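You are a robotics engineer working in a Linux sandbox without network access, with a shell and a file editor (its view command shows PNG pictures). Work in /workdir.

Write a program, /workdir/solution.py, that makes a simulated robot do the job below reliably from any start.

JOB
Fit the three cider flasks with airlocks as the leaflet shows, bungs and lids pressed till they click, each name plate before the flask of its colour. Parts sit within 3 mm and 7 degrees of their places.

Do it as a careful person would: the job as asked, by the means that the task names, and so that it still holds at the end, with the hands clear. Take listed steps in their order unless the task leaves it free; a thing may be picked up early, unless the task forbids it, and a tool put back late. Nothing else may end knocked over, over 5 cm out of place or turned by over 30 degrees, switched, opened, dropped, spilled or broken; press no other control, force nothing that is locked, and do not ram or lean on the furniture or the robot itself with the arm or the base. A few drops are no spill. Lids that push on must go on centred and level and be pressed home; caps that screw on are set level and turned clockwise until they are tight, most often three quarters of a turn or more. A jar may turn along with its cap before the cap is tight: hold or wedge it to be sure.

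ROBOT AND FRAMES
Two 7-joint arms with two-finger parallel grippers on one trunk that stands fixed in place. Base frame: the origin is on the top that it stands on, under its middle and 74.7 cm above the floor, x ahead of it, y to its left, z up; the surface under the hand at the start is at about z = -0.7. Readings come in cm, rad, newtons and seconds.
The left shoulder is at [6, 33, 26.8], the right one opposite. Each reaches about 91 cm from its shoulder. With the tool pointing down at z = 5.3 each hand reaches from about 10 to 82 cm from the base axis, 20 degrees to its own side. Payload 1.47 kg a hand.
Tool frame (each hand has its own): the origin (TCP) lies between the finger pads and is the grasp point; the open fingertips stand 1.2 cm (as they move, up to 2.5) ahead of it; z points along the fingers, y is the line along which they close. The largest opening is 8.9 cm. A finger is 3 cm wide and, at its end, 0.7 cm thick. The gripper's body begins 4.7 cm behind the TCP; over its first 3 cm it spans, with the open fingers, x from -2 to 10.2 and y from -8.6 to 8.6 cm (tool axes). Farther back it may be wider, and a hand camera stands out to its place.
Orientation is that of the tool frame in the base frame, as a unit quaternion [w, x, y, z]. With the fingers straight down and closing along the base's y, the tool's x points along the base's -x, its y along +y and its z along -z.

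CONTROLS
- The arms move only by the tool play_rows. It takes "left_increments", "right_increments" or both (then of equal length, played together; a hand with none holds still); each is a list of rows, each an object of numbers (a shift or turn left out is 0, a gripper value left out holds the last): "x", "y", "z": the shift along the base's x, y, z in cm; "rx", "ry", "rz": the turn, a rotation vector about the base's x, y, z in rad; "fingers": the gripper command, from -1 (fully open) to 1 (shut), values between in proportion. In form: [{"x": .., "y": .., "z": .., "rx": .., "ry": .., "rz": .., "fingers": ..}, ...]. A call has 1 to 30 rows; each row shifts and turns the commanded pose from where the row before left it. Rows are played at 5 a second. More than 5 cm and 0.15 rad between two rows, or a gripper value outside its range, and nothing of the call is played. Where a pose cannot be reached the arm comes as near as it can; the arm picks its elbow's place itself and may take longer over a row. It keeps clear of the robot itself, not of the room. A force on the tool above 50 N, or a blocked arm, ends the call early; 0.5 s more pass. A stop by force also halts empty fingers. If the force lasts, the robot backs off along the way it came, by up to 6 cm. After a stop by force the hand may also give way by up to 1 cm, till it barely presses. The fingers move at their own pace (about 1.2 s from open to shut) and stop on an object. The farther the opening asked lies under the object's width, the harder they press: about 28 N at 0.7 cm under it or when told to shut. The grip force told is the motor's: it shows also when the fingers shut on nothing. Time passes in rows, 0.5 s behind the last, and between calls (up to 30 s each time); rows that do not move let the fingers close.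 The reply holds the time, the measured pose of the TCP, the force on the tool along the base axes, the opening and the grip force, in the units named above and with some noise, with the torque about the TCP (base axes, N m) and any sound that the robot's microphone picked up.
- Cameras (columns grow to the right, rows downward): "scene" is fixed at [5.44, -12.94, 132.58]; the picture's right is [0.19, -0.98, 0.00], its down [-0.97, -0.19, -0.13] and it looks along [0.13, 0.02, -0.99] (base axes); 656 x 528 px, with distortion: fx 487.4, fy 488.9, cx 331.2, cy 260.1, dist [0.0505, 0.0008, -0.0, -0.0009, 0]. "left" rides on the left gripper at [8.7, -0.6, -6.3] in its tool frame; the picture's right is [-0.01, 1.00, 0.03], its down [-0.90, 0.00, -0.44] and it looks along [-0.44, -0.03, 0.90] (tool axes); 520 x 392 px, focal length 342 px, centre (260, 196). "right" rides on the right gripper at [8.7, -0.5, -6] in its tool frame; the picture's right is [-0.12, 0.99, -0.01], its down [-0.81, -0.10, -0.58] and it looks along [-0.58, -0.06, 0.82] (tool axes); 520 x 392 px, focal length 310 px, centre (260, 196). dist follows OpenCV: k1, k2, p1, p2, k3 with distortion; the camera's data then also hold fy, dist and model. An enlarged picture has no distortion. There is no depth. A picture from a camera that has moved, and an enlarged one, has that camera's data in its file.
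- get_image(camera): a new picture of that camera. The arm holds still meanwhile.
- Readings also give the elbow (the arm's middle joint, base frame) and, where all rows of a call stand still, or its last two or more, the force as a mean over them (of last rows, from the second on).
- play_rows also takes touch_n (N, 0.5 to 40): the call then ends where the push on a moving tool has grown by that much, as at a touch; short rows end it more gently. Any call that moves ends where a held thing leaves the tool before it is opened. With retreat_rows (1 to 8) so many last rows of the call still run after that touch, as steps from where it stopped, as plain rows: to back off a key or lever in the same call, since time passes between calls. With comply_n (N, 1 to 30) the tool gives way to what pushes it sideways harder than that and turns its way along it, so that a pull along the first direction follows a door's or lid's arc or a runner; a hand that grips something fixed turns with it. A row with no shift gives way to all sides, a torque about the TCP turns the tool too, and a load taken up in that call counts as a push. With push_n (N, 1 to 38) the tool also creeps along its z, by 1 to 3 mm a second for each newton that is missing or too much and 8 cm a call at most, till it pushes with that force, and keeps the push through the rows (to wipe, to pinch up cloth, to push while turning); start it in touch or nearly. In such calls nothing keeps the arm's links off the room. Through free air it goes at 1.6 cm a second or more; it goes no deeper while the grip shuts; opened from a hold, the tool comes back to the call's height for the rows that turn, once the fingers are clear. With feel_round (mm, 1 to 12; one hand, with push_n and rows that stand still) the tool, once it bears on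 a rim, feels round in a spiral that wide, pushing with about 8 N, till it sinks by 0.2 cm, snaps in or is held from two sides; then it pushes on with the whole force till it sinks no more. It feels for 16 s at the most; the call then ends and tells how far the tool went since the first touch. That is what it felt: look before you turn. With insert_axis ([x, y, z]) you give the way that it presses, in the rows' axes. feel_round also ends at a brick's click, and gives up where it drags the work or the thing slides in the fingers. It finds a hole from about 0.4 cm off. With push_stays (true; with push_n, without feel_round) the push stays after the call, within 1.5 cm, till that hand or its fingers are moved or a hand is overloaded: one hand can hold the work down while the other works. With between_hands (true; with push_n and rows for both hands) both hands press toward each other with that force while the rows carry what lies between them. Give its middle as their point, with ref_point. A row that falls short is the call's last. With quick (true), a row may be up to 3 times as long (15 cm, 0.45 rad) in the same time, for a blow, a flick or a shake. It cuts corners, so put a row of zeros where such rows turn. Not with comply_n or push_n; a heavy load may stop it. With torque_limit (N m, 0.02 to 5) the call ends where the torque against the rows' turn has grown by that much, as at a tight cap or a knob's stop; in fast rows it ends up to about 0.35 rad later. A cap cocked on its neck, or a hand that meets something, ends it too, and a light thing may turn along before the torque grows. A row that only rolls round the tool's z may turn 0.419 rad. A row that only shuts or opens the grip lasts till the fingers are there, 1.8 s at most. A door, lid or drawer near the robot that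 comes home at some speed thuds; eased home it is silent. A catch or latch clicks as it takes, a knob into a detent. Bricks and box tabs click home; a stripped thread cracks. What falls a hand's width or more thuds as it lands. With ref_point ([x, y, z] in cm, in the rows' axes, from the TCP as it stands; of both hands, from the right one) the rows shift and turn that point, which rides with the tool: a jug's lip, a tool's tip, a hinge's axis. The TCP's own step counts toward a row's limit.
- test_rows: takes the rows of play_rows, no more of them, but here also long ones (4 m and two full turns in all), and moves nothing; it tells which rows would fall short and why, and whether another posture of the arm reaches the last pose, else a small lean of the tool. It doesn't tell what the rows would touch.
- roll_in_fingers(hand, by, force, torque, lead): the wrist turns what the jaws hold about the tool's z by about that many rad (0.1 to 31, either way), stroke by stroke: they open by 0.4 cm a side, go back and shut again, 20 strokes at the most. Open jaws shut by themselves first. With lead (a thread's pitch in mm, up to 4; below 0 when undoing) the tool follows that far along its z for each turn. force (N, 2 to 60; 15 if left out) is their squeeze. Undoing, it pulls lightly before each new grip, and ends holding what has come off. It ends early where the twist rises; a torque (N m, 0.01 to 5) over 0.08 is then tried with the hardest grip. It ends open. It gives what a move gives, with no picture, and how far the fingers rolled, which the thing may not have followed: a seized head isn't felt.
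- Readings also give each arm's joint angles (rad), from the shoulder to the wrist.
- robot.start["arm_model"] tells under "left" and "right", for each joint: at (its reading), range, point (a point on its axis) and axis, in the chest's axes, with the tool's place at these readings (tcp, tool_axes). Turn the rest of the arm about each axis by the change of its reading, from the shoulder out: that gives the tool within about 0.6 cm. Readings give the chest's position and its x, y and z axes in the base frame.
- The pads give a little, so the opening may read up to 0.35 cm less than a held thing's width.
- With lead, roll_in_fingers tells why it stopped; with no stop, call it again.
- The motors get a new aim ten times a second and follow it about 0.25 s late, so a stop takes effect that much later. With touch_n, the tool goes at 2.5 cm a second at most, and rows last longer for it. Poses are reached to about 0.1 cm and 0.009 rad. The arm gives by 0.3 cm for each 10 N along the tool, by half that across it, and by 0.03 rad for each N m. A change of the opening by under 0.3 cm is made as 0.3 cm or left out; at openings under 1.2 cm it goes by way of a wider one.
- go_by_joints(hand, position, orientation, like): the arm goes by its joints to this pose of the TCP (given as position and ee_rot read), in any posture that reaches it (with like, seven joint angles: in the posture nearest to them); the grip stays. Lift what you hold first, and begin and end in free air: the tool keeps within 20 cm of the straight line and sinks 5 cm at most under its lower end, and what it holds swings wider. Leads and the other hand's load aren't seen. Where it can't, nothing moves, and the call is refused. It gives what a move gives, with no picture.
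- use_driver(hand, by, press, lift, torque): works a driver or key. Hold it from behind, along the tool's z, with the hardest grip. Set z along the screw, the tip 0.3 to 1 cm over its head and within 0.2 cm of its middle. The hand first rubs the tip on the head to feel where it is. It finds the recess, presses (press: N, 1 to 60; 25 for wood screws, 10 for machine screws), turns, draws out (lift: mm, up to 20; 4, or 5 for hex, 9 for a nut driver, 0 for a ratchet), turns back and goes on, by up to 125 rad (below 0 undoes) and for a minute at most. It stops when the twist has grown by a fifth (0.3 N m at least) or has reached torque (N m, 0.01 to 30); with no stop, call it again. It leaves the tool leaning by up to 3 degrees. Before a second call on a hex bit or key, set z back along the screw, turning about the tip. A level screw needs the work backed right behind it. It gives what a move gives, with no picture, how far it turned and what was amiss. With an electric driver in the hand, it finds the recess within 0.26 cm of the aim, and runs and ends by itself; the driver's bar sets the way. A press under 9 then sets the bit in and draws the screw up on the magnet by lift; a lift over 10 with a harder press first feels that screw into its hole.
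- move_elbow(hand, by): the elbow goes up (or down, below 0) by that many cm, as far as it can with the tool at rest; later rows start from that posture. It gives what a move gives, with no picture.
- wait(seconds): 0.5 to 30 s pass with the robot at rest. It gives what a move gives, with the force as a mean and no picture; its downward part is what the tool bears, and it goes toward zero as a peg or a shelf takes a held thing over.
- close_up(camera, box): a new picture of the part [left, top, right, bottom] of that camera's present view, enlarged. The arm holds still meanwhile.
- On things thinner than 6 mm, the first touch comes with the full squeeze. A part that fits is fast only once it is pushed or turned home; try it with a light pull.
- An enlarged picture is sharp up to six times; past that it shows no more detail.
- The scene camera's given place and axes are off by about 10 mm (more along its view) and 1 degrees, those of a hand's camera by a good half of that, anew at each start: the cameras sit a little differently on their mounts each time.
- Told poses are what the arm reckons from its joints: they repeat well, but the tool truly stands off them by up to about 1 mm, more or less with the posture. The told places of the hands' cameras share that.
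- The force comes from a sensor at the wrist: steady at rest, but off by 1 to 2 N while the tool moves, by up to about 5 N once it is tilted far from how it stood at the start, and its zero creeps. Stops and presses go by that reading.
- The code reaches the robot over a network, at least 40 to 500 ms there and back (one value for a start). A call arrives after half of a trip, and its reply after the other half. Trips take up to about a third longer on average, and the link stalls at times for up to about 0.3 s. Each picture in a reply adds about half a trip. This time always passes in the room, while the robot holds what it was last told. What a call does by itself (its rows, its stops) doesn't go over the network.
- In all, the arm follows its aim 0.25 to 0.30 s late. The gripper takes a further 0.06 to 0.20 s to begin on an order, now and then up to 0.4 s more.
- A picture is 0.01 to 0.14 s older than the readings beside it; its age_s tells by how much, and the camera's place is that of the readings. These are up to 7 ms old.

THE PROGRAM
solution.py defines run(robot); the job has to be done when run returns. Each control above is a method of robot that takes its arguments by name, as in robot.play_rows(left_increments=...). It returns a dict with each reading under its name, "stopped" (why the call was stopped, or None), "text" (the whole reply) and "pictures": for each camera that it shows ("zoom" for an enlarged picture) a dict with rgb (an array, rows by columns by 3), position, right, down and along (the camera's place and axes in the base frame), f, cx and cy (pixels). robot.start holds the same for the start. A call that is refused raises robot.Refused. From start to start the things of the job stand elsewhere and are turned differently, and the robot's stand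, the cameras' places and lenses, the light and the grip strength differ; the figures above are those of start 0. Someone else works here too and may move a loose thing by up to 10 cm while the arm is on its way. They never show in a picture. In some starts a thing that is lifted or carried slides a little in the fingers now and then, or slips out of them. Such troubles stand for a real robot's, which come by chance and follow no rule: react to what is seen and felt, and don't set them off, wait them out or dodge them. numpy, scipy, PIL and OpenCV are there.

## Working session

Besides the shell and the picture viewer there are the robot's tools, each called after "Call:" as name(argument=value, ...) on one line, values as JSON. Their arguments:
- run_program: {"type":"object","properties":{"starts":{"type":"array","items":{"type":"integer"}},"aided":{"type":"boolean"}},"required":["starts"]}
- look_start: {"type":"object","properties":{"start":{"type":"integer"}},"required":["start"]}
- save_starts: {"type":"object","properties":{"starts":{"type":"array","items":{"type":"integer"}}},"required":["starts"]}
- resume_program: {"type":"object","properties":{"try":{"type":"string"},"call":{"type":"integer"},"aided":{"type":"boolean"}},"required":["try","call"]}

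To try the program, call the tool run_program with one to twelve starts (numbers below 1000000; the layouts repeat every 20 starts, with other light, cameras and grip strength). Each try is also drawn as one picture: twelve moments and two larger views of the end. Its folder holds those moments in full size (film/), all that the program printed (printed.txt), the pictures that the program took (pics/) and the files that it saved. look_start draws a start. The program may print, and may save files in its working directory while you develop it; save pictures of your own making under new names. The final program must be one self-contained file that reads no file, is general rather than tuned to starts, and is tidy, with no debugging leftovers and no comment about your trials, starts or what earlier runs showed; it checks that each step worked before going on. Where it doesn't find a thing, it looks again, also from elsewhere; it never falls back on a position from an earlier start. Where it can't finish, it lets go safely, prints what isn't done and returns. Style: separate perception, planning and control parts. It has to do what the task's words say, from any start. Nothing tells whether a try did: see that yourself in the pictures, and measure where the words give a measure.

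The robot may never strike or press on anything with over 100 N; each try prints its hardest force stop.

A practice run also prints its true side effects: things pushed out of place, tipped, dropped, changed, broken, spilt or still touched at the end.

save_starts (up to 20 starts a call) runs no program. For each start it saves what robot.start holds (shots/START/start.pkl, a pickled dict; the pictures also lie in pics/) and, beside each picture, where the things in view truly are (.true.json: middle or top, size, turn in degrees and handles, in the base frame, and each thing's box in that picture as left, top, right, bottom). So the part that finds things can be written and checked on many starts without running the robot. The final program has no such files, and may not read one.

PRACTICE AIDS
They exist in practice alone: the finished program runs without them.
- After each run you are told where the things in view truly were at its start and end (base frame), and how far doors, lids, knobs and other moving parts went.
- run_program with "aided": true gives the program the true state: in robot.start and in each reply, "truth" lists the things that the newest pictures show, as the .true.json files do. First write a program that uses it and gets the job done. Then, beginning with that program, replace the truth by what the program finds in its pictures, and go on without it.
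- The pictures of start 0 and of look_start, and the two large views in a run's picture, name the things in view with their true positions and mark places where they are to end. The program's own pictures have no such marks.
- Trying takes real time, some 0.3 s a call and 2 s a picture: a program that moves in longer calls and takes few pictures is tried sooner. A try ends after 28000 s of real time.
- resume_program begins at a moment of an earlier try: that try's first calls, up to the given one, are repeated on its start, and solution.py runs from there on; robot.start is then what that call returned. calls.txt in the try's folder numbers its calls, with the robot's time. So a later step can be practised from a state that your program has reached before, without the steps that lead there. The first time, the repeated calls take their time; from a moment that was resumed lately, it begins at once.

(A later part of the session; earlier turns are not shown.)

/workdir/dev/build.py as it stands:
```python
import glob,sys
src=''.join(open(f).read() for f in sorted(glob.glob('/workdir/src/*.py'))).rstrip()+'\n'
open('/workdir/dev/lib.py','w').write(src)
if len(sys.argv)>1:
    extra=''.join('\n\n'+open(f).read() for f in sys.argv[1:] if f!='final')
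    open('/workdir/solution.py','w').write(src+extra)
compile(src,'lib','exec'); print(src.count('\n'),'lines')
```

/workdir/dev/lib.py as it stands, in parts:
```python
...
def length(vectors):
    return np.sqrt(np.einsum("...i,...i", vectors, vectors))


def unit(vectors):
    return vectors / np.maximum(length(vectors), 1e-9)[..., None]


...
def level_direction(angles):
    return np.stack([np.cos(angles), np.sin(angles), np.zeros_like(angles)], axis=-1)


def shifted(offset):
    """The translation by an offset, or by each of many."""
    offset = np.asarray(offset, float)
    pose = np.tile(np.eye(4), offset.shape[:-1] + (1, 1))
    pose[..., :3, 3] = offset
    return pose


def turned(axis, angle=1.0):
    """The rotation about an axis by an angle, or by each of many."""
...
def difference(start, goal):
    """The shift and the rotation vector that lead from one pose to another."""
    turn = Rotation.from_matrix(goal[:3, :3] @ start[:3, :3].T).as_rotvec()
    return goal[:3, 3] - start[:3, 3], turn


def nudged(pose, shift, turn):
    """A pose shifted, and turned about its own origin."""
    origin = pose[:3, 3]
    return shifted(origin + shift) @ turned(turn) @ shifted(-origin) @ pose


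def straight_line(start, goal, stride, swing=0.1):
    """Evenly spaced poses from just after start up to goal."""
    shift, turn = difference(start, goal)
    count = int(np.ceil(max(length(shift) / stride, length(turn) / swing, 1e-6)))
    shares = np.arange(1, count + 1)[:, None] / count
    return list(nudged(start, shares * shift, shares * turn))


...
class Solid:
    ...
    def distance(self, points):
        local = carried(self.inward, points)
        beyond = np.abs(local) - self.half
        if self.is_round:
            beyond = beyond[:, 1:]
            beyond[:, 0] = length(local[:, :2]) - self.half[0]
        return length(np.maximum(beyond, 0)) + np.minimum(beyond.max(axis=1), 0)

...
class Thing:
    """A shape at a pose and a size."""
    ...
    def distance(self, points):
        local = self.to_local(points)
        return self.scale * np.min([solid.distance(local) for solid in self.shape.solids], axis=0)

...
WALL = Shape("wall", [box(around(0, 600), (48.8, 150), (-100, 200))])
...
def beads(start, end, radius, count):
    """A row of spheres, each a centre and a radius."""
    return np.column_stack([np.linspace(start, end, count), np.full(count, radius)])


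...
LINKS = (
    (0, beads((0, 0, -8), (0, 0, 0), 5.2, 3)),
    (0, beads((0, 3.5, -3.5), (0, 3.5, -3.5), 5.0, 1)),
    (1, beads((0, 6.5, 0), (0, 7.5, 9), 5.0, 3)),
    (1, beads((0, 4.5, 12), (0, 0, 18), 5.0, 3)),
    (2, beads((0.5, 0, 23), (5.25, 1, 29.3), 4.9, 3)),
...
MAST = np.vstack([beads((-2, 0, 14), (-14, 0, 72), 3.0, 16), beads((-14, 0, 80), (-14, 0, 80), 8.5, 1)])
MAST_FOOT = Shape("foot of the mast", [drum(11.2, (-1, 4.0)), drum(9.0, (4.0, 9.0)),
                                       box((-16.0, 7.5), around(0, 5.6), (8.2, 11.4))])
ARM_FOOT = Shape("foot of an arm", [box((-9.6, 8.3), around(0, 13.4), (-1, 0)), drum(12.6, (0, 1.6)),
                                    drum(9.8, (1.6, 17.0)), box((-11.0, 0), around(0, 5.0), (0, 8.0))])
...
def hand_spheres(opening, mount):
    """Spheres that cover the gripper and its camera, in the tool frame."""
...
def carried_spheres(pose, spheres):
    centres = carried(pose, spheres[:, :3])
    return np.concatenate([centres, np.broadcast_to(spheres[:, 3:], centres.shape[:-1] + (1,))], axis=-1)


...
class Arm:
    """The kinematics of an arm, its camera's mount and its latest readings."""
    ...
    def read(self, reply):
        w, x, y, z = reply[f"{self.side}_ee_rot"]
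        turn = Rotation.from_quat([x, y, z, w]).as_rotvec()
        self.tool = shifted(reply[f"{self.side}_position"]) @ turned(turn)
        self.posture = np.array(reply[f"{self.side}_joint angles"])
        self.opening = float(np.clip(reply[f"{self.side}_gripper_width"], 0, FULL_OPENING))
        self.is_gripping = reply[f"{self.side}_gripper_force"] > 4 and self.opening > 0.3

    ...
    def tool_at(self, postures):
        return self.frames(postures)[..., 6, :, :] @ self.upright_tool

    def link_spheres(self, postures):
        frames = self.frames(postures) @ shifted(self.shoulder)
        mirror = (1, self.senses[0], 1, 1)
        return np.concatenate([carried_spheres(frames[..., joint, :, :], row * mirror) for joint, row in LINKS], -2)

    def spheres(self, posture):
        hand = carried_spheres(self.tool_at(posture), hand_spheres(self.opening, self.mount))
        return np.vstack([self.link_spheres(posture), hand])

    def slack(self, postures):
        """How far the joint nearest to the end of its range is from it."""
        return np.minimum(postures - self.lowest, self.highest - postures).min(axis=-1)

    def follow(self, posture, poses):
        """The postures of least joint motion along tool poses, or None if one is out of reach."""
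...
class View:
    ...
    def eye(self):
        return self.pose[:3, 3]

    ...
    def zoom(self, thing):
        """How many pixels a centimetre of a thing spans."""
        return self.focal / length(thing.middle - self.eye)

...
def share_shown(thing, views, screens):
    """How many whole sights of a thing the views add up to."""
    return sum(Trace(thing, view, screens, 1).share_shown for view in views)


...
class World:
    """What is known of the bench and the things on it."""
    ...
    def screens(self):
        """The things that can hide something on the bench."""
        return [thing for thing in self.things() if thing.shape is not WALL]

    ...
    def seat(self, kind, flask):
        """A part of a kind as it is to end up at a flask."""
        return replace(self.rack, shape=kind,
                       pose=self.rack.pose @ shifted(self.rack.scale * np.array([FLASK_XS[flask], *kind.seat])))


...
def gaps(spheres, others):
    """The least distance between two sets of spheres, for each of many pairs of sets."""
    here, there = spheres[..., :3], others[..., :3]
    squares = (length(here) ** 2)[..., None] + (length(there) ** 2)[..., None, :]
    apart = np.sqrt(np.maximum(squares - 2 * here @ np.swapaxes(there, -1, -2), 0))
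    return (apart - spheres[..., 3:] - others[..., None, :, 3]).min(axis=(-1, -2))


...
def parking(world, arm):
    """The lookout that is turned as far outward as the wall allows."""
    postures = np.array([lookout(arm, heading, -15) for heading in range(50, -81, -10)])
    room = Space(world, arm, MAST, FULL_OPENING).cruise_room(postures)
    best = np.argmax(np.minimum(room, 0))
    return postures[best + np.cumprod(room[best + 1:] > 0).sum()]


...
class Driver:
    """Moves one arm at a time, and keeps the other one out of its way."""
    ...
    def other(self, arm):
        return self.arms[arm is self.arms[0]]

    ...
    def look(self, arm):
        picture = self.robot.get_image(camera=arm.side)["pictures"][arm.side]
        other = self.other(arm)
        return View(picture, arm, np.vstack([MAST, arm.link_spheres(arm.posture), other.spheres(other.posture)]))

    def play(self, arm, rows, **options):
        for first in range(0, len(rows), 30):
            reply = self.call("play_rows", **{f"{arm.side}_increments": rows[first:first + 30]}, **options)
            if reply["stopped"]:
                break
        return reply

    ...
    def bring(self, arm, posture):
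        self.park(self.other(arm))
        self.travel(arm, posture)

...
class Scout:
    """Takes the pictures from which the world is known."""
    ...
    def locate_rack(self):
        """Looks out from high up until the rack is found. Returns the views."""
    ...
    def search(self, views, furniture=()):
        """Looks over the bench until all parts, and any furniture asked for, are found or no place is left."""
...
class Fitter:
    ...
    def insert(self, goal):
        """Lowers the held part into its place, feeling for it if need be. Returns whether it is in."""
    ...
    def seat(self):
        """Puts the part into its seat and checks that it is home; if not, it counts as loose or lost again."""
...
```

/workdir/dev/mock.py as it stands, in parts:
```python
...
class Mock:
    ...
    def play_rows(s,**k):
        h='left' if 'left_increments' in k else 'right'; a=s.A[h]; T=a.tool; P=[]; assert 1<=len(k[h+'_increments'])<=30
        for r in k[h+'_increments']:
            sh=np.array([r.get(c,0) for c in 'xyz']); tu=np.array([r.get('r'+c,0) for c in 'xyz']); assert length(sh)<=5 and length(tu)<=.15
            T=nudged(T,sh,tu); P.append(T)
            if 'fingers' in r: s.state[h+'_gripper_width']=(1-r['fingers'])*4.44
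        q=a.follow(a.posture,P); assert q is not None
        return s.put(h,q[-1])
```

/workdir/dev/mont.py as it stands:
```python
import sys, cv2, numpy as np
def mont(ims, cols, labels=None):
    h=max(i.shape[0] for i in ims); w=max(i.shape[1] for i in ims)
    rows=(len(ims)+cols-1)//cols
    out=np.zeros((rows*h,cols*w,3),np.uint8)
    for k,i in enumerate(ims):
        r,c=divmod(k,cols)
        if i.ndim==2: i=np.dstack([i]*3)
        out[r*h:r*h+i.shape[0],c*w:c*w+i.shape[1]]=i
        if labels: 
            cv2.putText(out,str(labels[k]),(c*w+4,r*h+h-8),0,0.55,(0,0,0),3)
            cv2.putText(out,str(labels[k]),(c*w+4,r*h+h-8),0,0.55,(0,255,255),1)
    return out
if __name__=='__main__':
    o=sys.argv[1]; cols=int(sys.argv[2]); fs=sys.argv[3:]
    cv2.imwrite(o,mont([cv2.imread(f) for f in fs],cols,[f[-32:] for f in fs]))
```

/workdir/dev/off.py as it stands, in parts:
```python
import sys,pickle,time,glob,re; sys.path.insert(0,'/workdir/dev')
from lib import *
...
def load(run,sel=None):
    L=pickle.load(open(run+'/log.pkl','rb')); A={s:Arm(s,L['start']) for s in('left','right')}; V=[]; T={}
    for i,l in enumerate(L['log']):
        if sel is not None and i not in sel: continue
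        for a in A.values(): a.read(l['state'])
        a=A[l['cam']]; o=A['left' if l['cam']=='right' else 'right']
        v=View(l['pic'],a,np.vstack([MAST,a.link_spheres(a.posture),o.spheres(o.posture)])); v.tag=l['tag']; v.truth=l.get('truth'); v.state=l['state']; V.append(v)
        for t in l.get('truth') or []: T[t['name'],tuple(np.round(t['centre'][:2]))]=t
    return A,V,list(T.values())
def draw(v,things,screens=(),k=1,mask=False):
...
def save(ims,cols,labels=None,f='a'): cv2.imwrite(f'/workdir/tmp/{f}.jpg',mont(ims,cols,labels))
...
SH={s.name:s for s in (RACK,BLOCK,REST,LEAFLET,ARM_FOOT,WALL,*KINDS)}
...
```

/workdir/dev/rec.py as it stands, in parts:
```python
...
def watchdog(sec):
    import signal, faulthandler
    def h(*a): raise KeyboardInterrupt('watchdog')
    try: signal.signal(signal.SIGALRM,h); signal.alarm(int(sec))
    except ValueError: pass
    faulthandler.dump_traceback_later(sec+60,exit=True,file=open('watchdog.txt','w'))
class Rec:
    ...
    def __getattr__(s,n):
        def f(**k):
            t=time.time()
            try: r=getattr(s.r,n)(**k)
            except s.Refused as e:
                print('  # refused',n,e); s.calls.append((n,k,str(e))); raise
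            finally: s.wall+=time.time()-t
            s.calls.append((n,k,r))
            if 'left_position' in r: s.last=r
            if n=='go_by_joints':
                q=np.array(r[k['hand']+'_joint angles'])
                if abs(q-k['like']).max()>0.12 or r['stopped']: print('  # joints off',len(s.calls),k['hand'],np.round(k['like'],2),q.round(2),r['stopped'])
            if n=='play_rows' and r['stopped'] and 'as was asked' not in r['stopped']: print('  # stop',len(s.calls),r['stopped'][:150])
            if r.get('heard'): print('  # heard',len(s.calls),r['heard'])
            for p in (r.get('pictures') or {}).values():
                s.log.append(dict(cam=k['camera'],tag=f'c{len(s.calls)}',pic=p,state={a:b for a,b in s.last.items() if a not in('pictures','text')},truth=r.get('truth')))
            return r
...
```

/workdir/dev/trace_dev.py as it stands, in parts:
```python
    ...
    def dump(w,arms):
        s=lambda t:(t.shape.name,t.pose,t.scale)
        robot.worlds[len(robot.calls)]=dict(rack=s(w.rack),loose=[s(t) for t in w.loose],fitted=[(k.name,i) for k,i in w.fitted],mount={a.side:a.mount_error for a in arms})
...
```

```bash
cd /workdir && cat >> dev/off.py <<'E'
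SH[MAST_FOOT.name]=MAST_FOOT
def replay(run,call):
    """world as last dumped before a call, the arms, and the views by call number"""
    run=glob.glob(f'/workdir/runs/{run}*')[0]; L=pickle.load(open(run+'/log.pkl','rb')); A,V,_=load(run); W=L['worlds']; D=W[max([k for k in W if k<=call] or [min(W)])]
    mk=lambda t:Thing(SH[t[0]],t[1],t[2]); w=World(mk(D['rack'])); w.loose=[mk(t) for t in D['loose']]
    w.fixtures=[Thing(ARM_FOOT,shifted((*a.shoulder[:2],0))) for a in A.values()]+[Thing(MAST_FOOT,np.eye(4)),Thing(WALL,w.rack.pose)]
    for n,i in D['fitted']: w.fitted[SH[n],i]=w.seat(SH[n],i)
    st=[c[2] for c in L['calls'][:call] if 'left_position' in c[2]][-1]
    for k,a in A.items(): a.mount_error=D['mount'][k]; a.parking=parking(w,a); a.read(st)
    return w,A,{int(v.tag[1:]):v for v in V},L
def calls(L,a,b):
    for i in range(a,b+1):
        n,k,r=L['calls'][i-1]
        if n=='get_image' or isinstance(r,str): print(i,n,r if isinstance(r,str) else ''); continue
        h=k.get('hand') or ('left' if 'left_increments' in k else 'right'); rows=k.get(h+'_increments',[])
        print(i,n[:4],h[0],len(rows),np.array([sum(x.get(c,0) for x in rows) for c in 'xyz']),{a:b for a,b in k.items() if a in('touch_n','push_n')},'t',r['t'],r[h+'_position'],'F',r[h+'_force'],'w',r[h+'_gripper_width'],r[h+'_gripper_force'],(r['stopped'] or '')[:90],r.get('heard',''))
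E
cat > tmp/t2.py <<'E'
import sys; sys.path.insert(0,'/workdir/dev')
from off import *
w,A,V,L=replay('016',30); calls(L,116,124); calls(L,191,200); calls(L,271,276); print(L['calls'][272][2]['text'])
v=V[30]; ims=[draw(v,w.loose,w.screens()+[v.fingers])]
for t in w.loose: 
    if v.zoom(t)>6: print(t.shape.name,v.zoom(t),share_shown(t,[v],w.screens()))
for c in (125,131,138,161,201): ims.append(draw(V[c],[]))
save(ims,3)
E
python tmp/t2.py
```

```text
116 play r 1 [-0.1  -0.07 -0.14] {} t 221.8 [55.69, -65.39, 14.62] F [0.8, -0.3, 0.0] w 6.44 0.0  
117 play r 16 [-0.04  0.07 -7.57] {'touch_n': 4.0} t 225.7 [55.65, -65.31, 6.97] F [0.6, 0.1, 0.5] w 6.44 0.1  
118 play r 4 [-0.   -0.01 -1.82] {'touch_n': 4.0} t 227.2 [55.67, -65.34, 5.25] F [0.5, -0.2, 0.5] w 6.44 0.0  
119 play r 2 [0 0 0] {} t 228.8 [55.69, -65.35, 5.33] F [0.9, -0.3, 1.5] w 5.12 28.2  
120 play r 1 [-0.04  0.04  1.64] {} t 230.5 [55.6, -65.31, 6.93] F [0.2, -0.5, 0.1] w 5.12 27.9  
121 play r 3 [ 0.09 -0.08  7.69] {} t 232.6 [55.72, -65.37, 14.51] F [0.4, -0.2, 0.5] w 5.12 27.5  
122 play r 8 [-0.15 -0.14 21.98] {} t 235.0 [55.58, -65.48, 35.01] F [0.3, -0.1, 0.2] w 3.93 0.0 stopped in row 8 (right hand): the held thing left the tool; the commanded pose is now the thud
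123 play r 1 [-0.01 -0.03  1.48] {} t 236.0 [55.57, -65.49, 36.48] F [0.4, 0.0, 0.3] w 3.93 0.1  
124 go_b r 0 [0 0 0] {} t 238.4 [57.69, -66.37, 38.53] F [0.4, -0.6, 0.3] w 3.93 0.0  
191 play l 1 [-0.13 -0.05 -0.02] {} t 360.7 [44.58, 23.04, 13.05] F [0.0, 0.1, -0.4] w 5.61 0.1  
192 play l 18 [-0.01  0.   -8.71] {'touch_n': 4.0} t 365.0 [44.54, 23.08, 4.43] F [-0.4, -0.2, 0.0] w 5.61 0.1  
193 play l 2 [ 0.03 -0.04 -0.89] {'touch_n': 4.0} t 366.0 [44.57, 23.0, 3.56] F [-0.3, 0.0, 0.3] w 5.61 0.0  
194 play l 2 [0 0 0] {} t 367.7 [44.56, 22.98, 3.61] F [0.0, -0.1, 2.3] w 3.76 24.1  
195 play l 1 [-0.02  0.1   0.82] {} t 368.6 [44.55, 23.18, 4.29] F [-0.1, 0.1, -0.2] w 3.76 24.3  
196 play l 3 [ 0.03 -0.14  8.76] {} t 369.8 [44.52, 22.98, 13.12] F [0.2, 0.0, 0.1] w 3.76 24.5  
197 play l 8 [ 0.01 -0.03 22.41] {} t 372.1 [44.56, 22.97, 35.53] F [-0.2, 0.2, -0.7] w 3.76 24.8  
198 go_b l 0 [0 0 0] {} t 373.8 [34.54, -13.88, 35.54] F [-0.3, 0.2, -0.8] w 3.76 24.6  
199 play l 4 [ 5.29 -8.41 -5.21] {} t 375.4 [39.93, -22.14, 30.39] F [-0.4, -0.1, -0.4] w 3.76 24.3  
200 play l 3 [-0.1  -0.15 -6.76] {} t 376.8 [39.76, -22.32, 23.61] F [0.1, 0.8, -0.6] w 3.76 24.3  
271 play r 2 [0 0 0] {} t 488.1 [42.2, -35.41, 35.48] F [0.5, -0.5, 0.2] w 5.78 0.1  
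272 go_b r 0 [0 0 0] {} t 491.2 [20.05, 19.35, 38.46] F [0.1, -0.2, 0.2] w 5.78 0.0  
273 play r 9 [  2.5    9.68 -22.79] {} t 493.8 [21.53, 25.59, 23.97] F [0.2, -0.8, 0.5] w 5.78 0.1  
274 play r 4 [ 1.02  3.44 -8.3 ] {} t 494.7 [21.54, 25.58, 23.97] F [0.3, -0.6, 0.5] w 5.78 0.1  
275 play r 4 [ 1.01  3.45 -8.3 ] {} t 495.6 [21.54, 25.58, 23.97] F [0.3, -0.3, 0.6] w 5.78 0.0  
276 play r 6 [-1.49 -6.23 14.49] {} t 497.4 [20.09, 19.3, 38.39] F [0.1, -0.5, -0.1] w 5.78 0.1  
t: 493.8
left_position: [12.93, 71.75, 62.83]
left_ee_rot: [-0.101, 0.756, 0.634, 0.123]
left_force: [-0.5, -0.5, -0.4]
left_wrist_torque: [0.12, -0.1, -0.04]
left_gripper_width: 5.15
left_gripper_force: 0.0
left_joint angles: [-1.335, -0.094, -0.051, 0.991, -0.005, 1.925, 0.005]
left_elbow: [6.29, 35.4, 56.51]
right_position: [21.53, 25.59, 23.97]
right_ee_rot: [0.001, 0.991, 0.0, -0.131]
right_force: [0.2, -0.8, 0.5]
right_wrist_torque: [0.11, 0.01, -0.02]
right_gripper_width: 5.78
right_gripper_force: 0.1
right_joint angles: [0.962, 0.581, 0.379, 1.251, 0.049, 1.417, 1.281]
right_elbow: [15.89, -15.3, 48.59]
right hand out of reach, approached as far as the arm can: row 6 (row 6: the arm would meet the other arm; short by 0.7 cm and 0.0 rad)
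right joints allow a turn about the tool's z of: [0.0, -0.349]
chest position: [0.01, -0.01, 26.82]
chest axes: [[1.0, 0.0, 0.0], [0.0, 1.0, 0.0], [0.0, 0.0, 1.0]]
lid 10.870048898987127 0.0
lid 17.468909324224896 0.0
bell 6.575609961600721 0.0
bell 12.034632513871362 0.4722222222222222
bung 12.769913348447679 0.0
green name plate 16.698537252483437 0.6323529411764706
red name plate 16.444762850154742 0.6323529411764706
slotted block 16.20155621437131 0.6551724137931034
yellow name plate 17.987861625491004 0.6764705882352942
```

View /workdir/tmp/a.jpg

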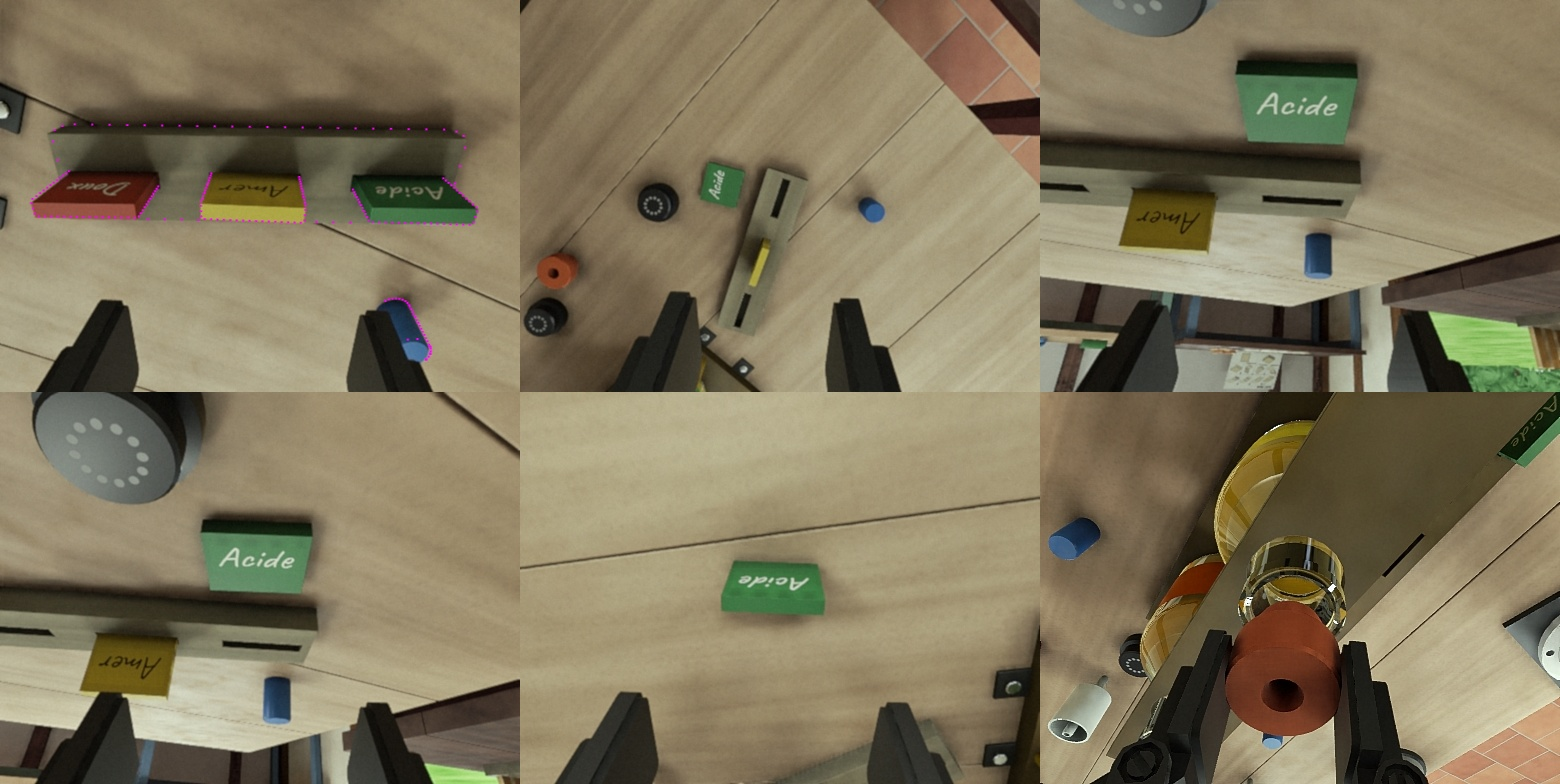

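```bash
cd /workdir && cat > dev/x_self.py <<'E'
def run(robot):
    import sys,pickle,time; sys.path.insert(0,'/workdir/dev')
    from rec import Rec, watchdog
    watchdog(900); t0=time.time()
    w=World(); d=Driver(robot,w); s=Scout(d); s.locate_rack(); w.fixtures=[Thing(WALL,w.rack.pose)]
    for a in d.arms: a.parking=parking(w,a)
    L,R=d.arms; rng=np.random.default_rng(0); out=[]
    try:
        for a,heading in ((R,40),(R,0),(L,40)):
            q=np.array([np.radians(heading),-.3,0,1.7,0,np.pi-1.4,0]); d.bring(a,q); o=d.other(a); t1=time.time()
            for i in range(900):
                if time.time()-t1>170: break
                c=[a.shoulder,np.zeros(3),o.shoulder][0 if heading==0 else rng.choice(3,p=(.1,.6,.3))]*(1,1,0)
                u=level_direction(np.array(rng.uniform(-1.7,1.7))); z=rng.choice([3,3,5,10,20])
                tilt=rng.choice([0,0,.26,.5,.7,1.0]); 
                Rm=turned(np.cross(Z,level_direction(np.arctan2(u[1],u[0])+np.array(rng.uniform(-1.6,1.6)))),tilt)@turned(Z,rng.uniform(-2.8,2.8))@a.tool; Rm[:3,3]=0
                if rng.random()<.6: A_=shifted(c+26*u+z*Z)@Rm; B_=shifted(c+2*u+z*Z)@Rm
                else: r=rng.uniform(7,18); B_=shifted(c+r*u+3*Z)@Rm; A_=shifted(8*u)@B_@shifted(-22*Z)
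                mid=A_.copy(); mid[2,3]=35
                P=[a.tool,mid,A_]+[nudged(A_,(B_-A_)[:3,3]*k/24,np.zeros(3)) for k in range(1,25)]
                Q=a.follow(a.posture,straight_line(P[0],P[1],3)+straight_line(P[1],P[2],3))
                if Q is None or a.slack(Q).min()<.05: continue
                rows=[dict(zip(("x","y","z","rx","ry","rz"),np.concatenate(difference(*p)).tolist())) for p in itertools.pairwise(P)]
                try: r=robot.test_rows(**{a.side+'_increments':rows})
                except robot.Refused as e: print(e); continue
                out.append(dict(side=a.side,q=a.posture,oq=o.posture,P=P,qa=Q[-1],text=r['text']))
                if len(out)<4: print({k:v for k,v in r.items()})
            print(len(out),time.time()-t0)
    finally: pickle.dump((robot.start,out),open('self.pkl','wb'))
E
python dev/build.py dev/x_self.py
```

```text
2034 lines
```

Call:
run_program(starts=[98], aided=true)

```text
start 98: the program ran to its end; ended at 274 s after 704 calls; force stops 0; side effects: none; picture: runs/017_start98/film.png
truly, at the start (base frame, cm): airlock cup middle [47.9, -5.1, 3.4], turned 129.0 degrees; red name plate middle [41.3, -63.6, 2.5], turned 138.0 degrees; airlock cup middle [37.8, 8.0, 3.4], turned -32.0 degrees; airlock bell middle [35.3, 21.1, 1.4], turned 87.0 degrees; yellow name plate middle [30.1, -53.5, 2.5], turned 138.0 degrees; airlock cup middle [49.1, 19.3, 3.4], turned -162.0 degrees; green name plate middle [35.7, -58.5, 2.5], turned 139.0 degrees; rubber bung middle [51.5, -29.7, 1.1], turned -31.0 degrees; airlock lid middle [43.2, 16.1, 0.8], turned 80.0 degrees; rubber bung middle [58.1, -41.7, 1.1], turned -13.0 degrees; airlock lid middle [57.1, -53.3, 0.8], turned -111.0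 degrees; rubber bung middle [49.7, -73.7, 1.1], turned 63.0 degrees; airlock lid middle [54.5, -7.9, 0.8], turned 29.0 degrees; airlock rest middle [28.9, 11.5, 1.0], turned -82.0 degrees; leaflet middle [66.1, 19.9, 12.6], turned -84.0 degrees
truly, at the end (base frame, cm): airlock cup middle [47.9, -5.1, 3.4], turned 129.0 degrees; airlock bell middle [16.4, -6.4, 1.4], turned -132.0 degrees; red name plate middle [41.3, -63.6, 2.5], turned 138.0 degrees; airlock cup middle [37.8, 8.0, 3.4], turned -32.0 degrees; airlock bell middle [35.3, 21.1, 1.4], turned 87.0 degrees; yellow name plate middle [30.1, -53.5, 2.5], turned 138.0 degrees; airlock cup middle [49.1, 19.3, 3.4], turned -162.0 degrees; airlock bell middle [12.6, 7.6, 1.4], turned -44.0 degrees; green name plate middle [35.7, -58.5, 2.5], turned 139.0 degrees; rubber bung middle [51.5, -29.7, 1.1], turned -31.0 degrees; airlock lid middle [43.2, 16.1, 0.8], turned 80.0 degrees; rubber bung middle [58.1, -41.7, 1.1], turned -13.0 degrees; airlock lid middle [57.1, -53.3, 0.8], turned -111.0 degrees; rubber bung middle [49.7, -73.7, 1.1], turned 63.0 degrees; airlock lid middle [54.5, -7.9, 0.8], turned 29.0 degrees; airlock rest middle [28.9, 11.5, 1.0], turned -82.0 degrees
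], 'pictures': {}}
{'stopped': None, 'text': "right hand would fall short: row 20, 21, 22, 23, 24, 25, 26 (row 20: the arm would meet the robot's body; short by 1.3 cm and 0.0 rad; no clear posture reaches the last pose from here)", 'right hand would fall short': "row 20, 21, 22, 23, 24, 25, 26 (row 20: the arm would meet the robot's body; short by 1.3 cm and 0.0 rad; no clear posture reaches the last pose from here)", 'truth': [{'name': 'airlock cup', 'centre': [47.9, -5.1, 3.4], 'size': [4.1, 4.1, 7.6], 'yaw': 129.0, 'tilt': 0, 'foot_top_z': [-0.3, 7.2]}, {'name': 'airlock bell', 'centre': [16.4, -6.4, 1.4], 'size': [2.4, 2.4, 3.5], 'yaw': -132.0, 'tilt': 0, 'foot_top_z': [-0.3, 3.1]}, {'name': 'red name plate', 'centre': [41.3, -63.6, 2.5], 'size': [4.6, 0.8, 4.5], 'yaw': 138.0, 'tilt': 0, 'foot_top_z': [0.2, 4.7]}, {'name': 'airlock cup', 'centre': [37.8, 8.0, 3.4], 'size': [4.1, 4.1, 7.6], 'yaw': -32.0, 'tilt': 0, 'foot_top_z': [-0.3, 7.2]}, {'name': 'airlock bell', 'centre': [35.3, 21.1, 1.4], 'size': [2.4, 2.4, 3.5], 'yaw': 87.0, 'tilt': 0, 'foot_top_z': [-0.3, 3.1]}, {'name': 'yellow name plate', 'centre': [30.1, -53.5, 2.5], 'size': [4.6, 0.8, 4.5], 'yaw': 138.0, 'tilt': 0, 'foot_top_z': [0.2, 4.7]}, {'name': 'airlock cup', 'centre': [49.1, 19.3, 3.4], 'size': [4.1, 4.1, 7.6], 'yaw': -162.0, 'tilt': 0, 'foot_top_z': [-0.3, 7.2]}, {'name': 'airlock bell', 'centre': [12.6, 7.6, 1.4], 'size': [2.4, 2.4, 3.5], 'yaw': -44.0, 'tilt': 0, 'foot_top_z': [-0.3, 3.1]}, {'name': 'green name plate', 'centre': [35.7, -58.5, 2.5], 'size': [4.6, 0.8, 4.5], 'yaw': 139.0, 'tilt': 0, 'foot_top_z': [0.2, 4.7]}, {'name': 'rubber bung', 'centre': [51.5, -29.7, 1.1], 'size': [4.1, 3.9, 2.9], 'yaw': -31.0, 'tilt': 0, 'foot_top_z': [-0.3, 2.6]}, {'name': 'airlock lid', 'centre': [43.2,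 16.1, 0.8], 'size': [4.8, 4.8, 2.4], 'yaw': 80.0, 'tilt': 0, 'foot_top_z': [-0.3, 2.0]}, {'name': 'rubber bung', 'centre': [58.1, -41.7, 1.1], 'size': [4.1, 3.9, 2.9], 'yaw': -13.0, 'tilt': 0, 'foot_top_z': [-0.3, 2.6]}, {'name': 'airlock lid', 'centre': [57.1, -53.3, 0.8], 'size': [4.8, 4.8, 2.4], 'yaw': -111.0, 'tilt': 0, 'foot_top_z': [-0.3, 2.0]}, {'name': 'rubber bung', 'centre': [49.7, -73.7, 1.1], 'size': [4.1, 3.9, 2.9], 'yaw': 63.0, 'tilt': 0, 'foot_top_z': [-0.3, 2.6]}, {'name': 'airlock lid', 'centre': [54.5, -7.9, 0.8], 'size': [4.8, 4.8, 2.4], 'yaw': 29.0, 'tilt': 0, 'foot_top_z': [-0.3, 2.0]}], 'pictures': {}}
239 188.7717182636261
480 361.31942915916443
693 538.6696124076843
```

```bash
cd /workdir && cat > tmp/t2.py <<'E'
import sys; sys.path.insert(0,'/workdir/dev')
from off import *
from collections import Counter
st,O=pickle.load(open('runs/017_start98/self.pkl','rb')); A={s:Arm(s,st) for s in('left','right')}
print(Counter(re.sub(r'[-\d.]+,? ?','',o['text'].split(';')[0]) for o in O).most_common())
D=[]
for o in O:
    a=A[o['side']]; m=re.search(r'\(row (\d+): (.*?); short by ([\d.]+) cm',o['text']); k=int(m[1]) if m else 27
    Q=[o['qa']]
    for p in o['P'][3:k+1]:
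        q=a.follow(Q[-1],[p])
        if q is None: break
        Q.append(q[0])
    D.append(dict(o,k=k,why=m and m[2],short=m and float(m[3]),Q=np.array(Q)))
pickle.dump(D,open('data/self.pkl','wb'))
print(Counter((d['why'],min(d['k'],3)) for d in D))
n=Counter()
for d in sorted(D,key=lambda d:str(d['why'])):
    if d['why'] and d['k']>2 and len(d['Q'])==d['k']-1 and 'meet' in d['why']:
        a=A[d['side']]; o=A['left' if d['side']=='right' else 'right']; q=d['Q'][-1]; T=a.tool_at(q); n[d['why']]+=1
        if n[d['why']]>22: continue
        c=min([a.shoulder,np.zeros(3),o.shoulder],key=lambda c:length((c-d['P'][-1][:3,3])[:2])); u=unit((c-T[:3,3])*(1,1,0))
        H=carried_spheres(T,hand_spheres(8.88,a.mount)); LK=a.link_spheres(q); col=beads((*c[:2],0),(*c[:2],26.8),0,28)
        print(d['why'][19:],d['side'][0],c[:2].round(),'r',round(length((T[:3,3]-c)[:2]),1),'z',T[2,3].round(),'dir in tool',u@T[:3,:3],'hand',gaps(H,col).round(1),'wrist',gaps(LK[-6:],col).round(1),'fore',gaps(LK[-11:-6],col).round(1),q[[1,3,5]],d['short'])
E
python tmp/t2.py
```

```text
[("right hand would fall short: row (row : the arm would meet the robot's body", 289), ('every row is in reach', 132), ("left hand would fall short: row (row : the arm would meet the robot's body", 118), ('right hand would fall short: row (row : joint at its end (is at the shoulder)', 53), ('right hand would fall short: row (row : the arm would meet the other arm', 49), ('left hand would fall short: row (row : the arm would meet the other arm', 44), ('left hand would fall short: row (row : joint at its end (is at the shoulder)', 8)]
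Counter({("the arm would meet the robot's body", 3): 368, (None, 3): 132, ('the arm would meet the other arm', 1): 60, ('joint 2, 4 at its end (1 is at the shoulder)', 3): 37, ("the arm would meet the robot's body", 2): 32, ('the arm would meet the other arm', 3): 25, ('joint 4 at its end (1 is at the shoulder)', 3): 21, ('the arm would meet the other arm', 2): 8, ("the arm would meet the robot's body", 1): 7, ('joint 4, 7 at its end (1 is at the shoulder)', 3): 3})
the other arm r [ 6. 33.] r 17.0 z 5.0 dir in tool [ 0.9  -0.45 -0.  ] hand 7.0 wrist 12.6 fore 21.6 [0.7  1.59 0.87] 0.7
the other arm r [ 6. 33.] r 17.0 z 5.0 dir in tool [0.99 0.15 0.  ] hand 4.3 wrist 12.6 fore 21.6 [0.71 1.57 0.88] 0.9
the other arm r [ 6. 33.] r 16.0 z 10.0 dir in tool [-0.42 -0.91 -0.  ] hand 8.6 wrist 11.5 fore 22.8 [0.45 1.85 0.87] 0.6
the other arm r [ 6. 33.] r 18.2 z 20.0 dir in tool [ 0.66 -0.75 -0.  ] hand 12.0 wrist 16.8 fore 29.2 [0.12 1.99 1.05] 0.4
the other arm r [ 6. 33.] r 15.0 z 10.0 dir in tool [ 0.84 -0.55 -0.  ] hand 6.6 wrist 10.6 fore 21.9 [0.42 1.89 0.85] 1.0
the other arm r [ 6. 33.] r 16.0 z 20.0 dir in tool [-0.65 -0.76 -0.  ] hand 10.4 wrist 14.7 fore 27.0 [0.21 1.92 1.07] 0.5
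the other arm r [ 6. 33.] r 17.0 z 20.0 dir in tool [-0.03 -1.    0.07] hand 9.5 wrist 17.2 fore 29.8 [0.15 2.14 0.38] 0.7
the other arm r [ 6. 33.] r 16.0 z 10.0 dir in tool [ 0.75 -0.66 -0.  ] hand 8.7 wrist 11.6 fore 22.3 [0.53 1.71 0.91] 0.9
the other arm r [ 6. 33.] r 16.0 z 20.0 dir in tool [-0.11  0.91  0.41] hand 10.8 wrist 22.0 fore 26.6 [0.44 1.82 0.6 ] 0.6
the other arm r [ 6. 33.] r 12.0 z 3.0 dir in tool [-0.99 -0.16 -0.  ] hand 6.3 wrist 7.6 fore 17.4 [0.62 1.86 0.75] 0.4
the other arm r [ 6. 33.] r 15.0 z 3.0 dir in tool [-0.97 -0.23 -0.  ] hand 9.3 wrist 10.6 fore 20.5 [0.64 1.78 0.77] 1.1
the other arm r [ 6. 33.] r 10.0 z 3.0 dir in tool [-0.94 -0.21  0.25] hand 6.8 wrist 10.0 fore 20.6 [0.66 1.77 0.65] 0.4
the other arm r [ 6. 33.] r 15.0 z 20.0 dir in tool [0.49 0.87 0.  ] hand 8.2 wrist 13.9 fore 25.9 [0.17 1.93 1.05] 0.6
the other arm r [ 6. 33.] r 18.0 z 10.0 dir in tool [ 0.06 -1.   -0.  ] hand 9.3 wrist 13.5 fore 23.1 [0.68 1.48 1.01] 1.1
the other arm r [ 6. 33.] r 12.0 z 3.0 dir in tool [ 0.63 -0.77  0.1 ] hand 6.6 wrist 9.9 fore 20.6 [0.66 1.81 0.42] 0.5
the other arm l [  6. -33.] r 11.0 z 20.0 dir in tool [0.   0.54 0.84] hand 7.3 wrist 21.2 fore 30.3 [0.08 2.28 0.52] 0.4
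the other arm l [  6. -33.] r 15.0 z 20.0 dir in tool [0.28 0.93 0.26] hand 9.7 wrist 18.4 fore 28.0 [0.21 2.14 0.13] 1.1
the other arm l [  6. -33.] r 12.8 z 11.0 dir in tool [ 0.51 -0.86  0.  ] hand 6.5 wrist 8.5 fore 18.3 [0.36 1.95 0.86] 0.7
the other arm l [  6. -33.] r 17.0 z 3.0 dir in tool [ 0.96 -0.27  0.  ] hand 5.7 wrist 12.6 fore 21.9 [0.68 1.68 0.79] 0.4
the other arm l [  6. -33.] r 17.0 z 5.0 dir in tool [-0.99 -0.12 -0.  ] hand 11.2 wrist 12.6 fore 22.1 [0.65 1.69 0.84] 0.4
the other arm l [  6. -33.] r 13.0 z 10.0 dir in tool [ 0.76 -0.5   0.41] hand 7.0 wrist 16.2 fore 25.6 [0.68 1.5  1.16] 0.4
the other arm l [  6. -33.] r 15.0 z 20.0 dir in tool [ 0.42 -0.9   0.15] hand 8.6 wrist 16.1 fore 28.6 [0.07 2.12 0.71] 0.6
the robot's body r [ 6. 33.] r 10.0 z 3.0 dir in tool [-0.39 -0.4   0.83] hand 7.2 wrist 20.0 fore 26.3 [0.58 2.11 0.63] 0.9
the robot's body r [  6. -33.] r 8.0 z 3.0 dir in tool [ 0.75 -0.32  0.57] hand 5.7 wrist 14.2 fore 17.0 [-1.77  2.87  2.2 ] 1.3
the robot's body r [0. 0.] r 7.0 z 3.0 dir in tool [-0.9   0.43  0.  ] hand 2.0 wrist 2.6 fore 10.2 [0.04 2.69 0.42] 0.5
the robot's body r [ 6. 33.] r 10.6 z 5.0 dir in tool [0.91 0.38 0.15] hand 5.1 wrist 11.0 fore 15.5 [0.51 2.06 0.46] 1.2
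the robot's body r [ 6. 33.] r 12.2 z 8.0 dir in tool [ 0.43 -0.9   0.13] hand 6.9 wrist 10.6 fore 15.4 [0.5  2.01 0.83] 0.9
the robot's body r [  6. -33.] r 16.0 z 20.0 dir in tool [-0.09 -1.   -0.  ] hand 7.4 wrist 14.6 fore 16.4 [-1.44  2.91  1.64] 0.5
the robot's body r [0. 0.] r 3.0 z 5.0 dir in tool [-0.85  0.05  0.53] hand 2.5 wrist 12.2 fore 14.7 [0.58 2.01 1.47] 1.1
the robot's body r [ 6. 33.] r 16.0 z 5.0 dir in tool [ 0.93 -0.37 -0.  ] hand 5.4 wrist 11.6 fore 21.8 [0.51 1.91 0.73] 0.9
the robot's body r [  6. -33.] r 8.9 z 14.0 dir in tool [-0.18  0.53  0.83] hand 5.2 wrist 18.9 fore 20.5 [-0.33  2.72  1.64] 0.9
the robot's body r [0. 0.] r 4.0 z 10.0 dir in tool [-0.93  0.38  0.  ] hand -0.5 wrist -0.4 fore 11.2 [-0.59  2.74  0.86] 0.6
the robot's body r [ 6. 33.] r 12.0 z 5.0 dir in tool [ 0.28 -0.93  0.24] hand 6.2 wrist 11.9 fore 23.5 [0.47 2.06 0.4 ] 1.0
the robot's body r [0. 0.] r 4.0 z 10.0 dir in tool [-0.87  0.49  0.  ] hand -0.2 wrist -0.4 fore 11.1 [-0.51  2.73  0.81] 0.5
the robot's body r [  6. -33.] r 10.0 z 10.0 dir in tool [ 0.65 -0.57  0.5 ] hand 5.7 wrist 17.6 fore 19.7 [-0.62  2.76  1.7 ] 1.3
the robot's body r [0. 0.] r 3.0 z 10.0 dir in tool [ 0.95 -0.31 -0.  ] hand -0.4 wrist 0.9 fore 8.3 [-0.04  2.45  0.98] 1.1
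the robot's body r [0. 0.] r 10.7 z 3.0 dir in tool [-0.32 -0.95 -0.  ] hand 3.3 wrist 3.4 fore 10.7 [0.17 2.52 0.46] 1.1
the robot's body r [  6. -33.] r 17.0 z 5.0 dir in tool [0.2  0.98 0.  ] hand 8.6 wrist 5.5 fore 5.5 [-0.91  3.28  0.78] 1.0
the robot's body r [0. 0.] r 4.0 z 5.0 dir in tool [ 0.81 -0.12  0.58] hand 3.7 wrist 10.3 fore 17.1 [-0.24  2.9   0.53] 0.5
the robot's body r [0. 0.] r 9.9 z 6.0 dir in tool [-0.53  0.85  0.05] hand 5.0 wrist 6.7 fore 13.6 [-0.28  2.86  0.31] 0.9
the robot's body r [0. 0.] r 5.0 z 20.0 dir in tool [-0.35  0.94  0.  ] hand 0.2 wrist 7.2 fore 18.1 [-0.81  2.56  1.25] 0.9
the robot's body r [  6. -33.] r 11.0 z 10.0 dir in tool [-0.08  0.79  0.61] hand 6.3 wrist 17.5 fore 16.6 [-0.4   2.87  1.37] 0.6
the robot's body r [0. 0.] r 9.0 z 3.0 dir in tool [-0.58  0.7   0.42] hand 4.8 wrist 10.0 fore 15.3 [0.19 2.52 0.68] 0.9
the robot's body r [0. 0.] r 4.0 z 20.0 dir in tool [ 0.96 -0.08  0.25] hand 3.0 wrist 8.5 fore 18.2 [-0.28  2.39  1.2 ] 1.2
```

```bash
cd /workdir && cat > tmp/t2.py <<'E'
import sys; sys.path.insert(0,'/workdir/dev')
from off import *
st,O=pickle.load(open('runs/017_start98/self.pkl','rb')); A={s:Arm(s,st) for s in('left','right')}; D=pickle.load(open('data/self.pkl','rb'))
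F=[Thing(ARM_FOOT,shifted((*a.shoulder[:2],0))) for a in A.values()]+[Thing(MAST_FOOT,np.eye(4))]
joints = np.concatenate([[joint] * len(row) for joint, row in LINKS])
def G(d,q):
    a=A[d['side']]; o=A['left' if d['side']=='right' else 'right']; T=a.tool_at(q); H=carried_spheres(T,hand_spheres(8.88,a.mount)); LK=a.link_spheres(q); M=LK[joints>0]; OS=o.spheres(d['oq'])
    f=lambda S,t:(t.distance(S[:,:3])-S[:,3]).min()
    return dict(h_oth=gaps(H,OS),l_oth=gaps(M,OS),h_foot=min(f(H,t) for t in F[:2]),l_foot=min(f(LK[joints>1],t) for t in F[:2]),h_mf=f(H,F[2]),l_mf=f(M,F[2]),h_m=gaps(H,MAST),l_m=gaps(M,MAST),h_own=gaps(H,LK[joints<5]),l_own=gaps(LK[joints>3],LK[joints<2]))
R={}
for d in D:
    if d['why'] and d['k']>3 and len(d['Q'])==d['k']-1 and 'meet' in d['why']:
        f=np.clip(1-d['short']/length((d['P'][-1]-d['P'][-2])[:3,3]),-.5,1); g=G(d,d['Q'][-2]+f*(d['Q'][-1]-d['Q'][-2]))
        k=min(g,key=g.get) if 'body' in d['why'] else min(('h_oth','l_oth'),key=g.get); R.setdefault((d['why'][19:],k),[]).append(g[k])
for k,v in R.items(): print(k,len(v),np.sort(v).round(1) if len(v)<40 else np.percentile(v,[0,10,25,50,75,90,95,100]))
w,A2,V,L=replay('016',274); A=A2; print(G(dict(side='right',oq=A['left'].posture),A['right'].posture))
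E
python tmp/t2.py
```

```text
("the robot's body", 'h_foot') 112 [-1.    0.37  1.73  2.4   3.    3.54  3.72  3.8 ]
("the robot's body", 'h_mf') 96 [-3.39 -2.49 -1.93 -1.47 -0.66 -0.2  -0.06  0.27]
("the robot's body", 'h_own') 75 [-5.5  -0.65  0.1   1.27  1.84  2.57  2.76  3.39]
('the other arm', 'l_oth') 12 [-0.2  0.3  0.8  0.9  1.1  1.1  1.2  1.3  1.3  1.4  1.6  2. ]
("the robot's body", 'h_m') 23 [-3.4 -2.5 -2.3 -2.  -2.  -1.7 -1.6 -1.3 -1.1 -1.  -1.  -0.7 -0.6 -0.6 -0.5 -0.4 -0.3 -0.3 -0.3 -0.2 -0.1  0.2  0.3]
("the robot's body", 'l_own') 55 [-3.64 -2.08 -0.47  1.    2.21  3.14  3.29  3.48]
('the other arm', 'h_oth') 13 [-0.   0.4  0.5  0.7  0.9  1.1  1.1  1.1  1.2  1.2  1.5  2.   2.3]
("the robot's body", 'l_m') 6 [-6.4 -4.  -3.8  0.7  0.8  1.3]
("the robot's body", 'h_oth') 1 [1.7]
{'h_oth': np.float64(1.799907477067542), 'l_oth': np.float64(5.227374491193533), 'h_foot': np.float64(11.126927331299896), 'l_foot': np.float64(24.428422885554063), 'h_mf': np.float64(24.764163214648267), 'l_mf': np.float64(25.538849846035813), 'h_m': np.float64(28.12185109029106), 'l_m': np.float64(18.171407693002894), 'h_own': np.float64(4.200713727600245), 'l_own': np.float64(20.01049679462908)}
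```

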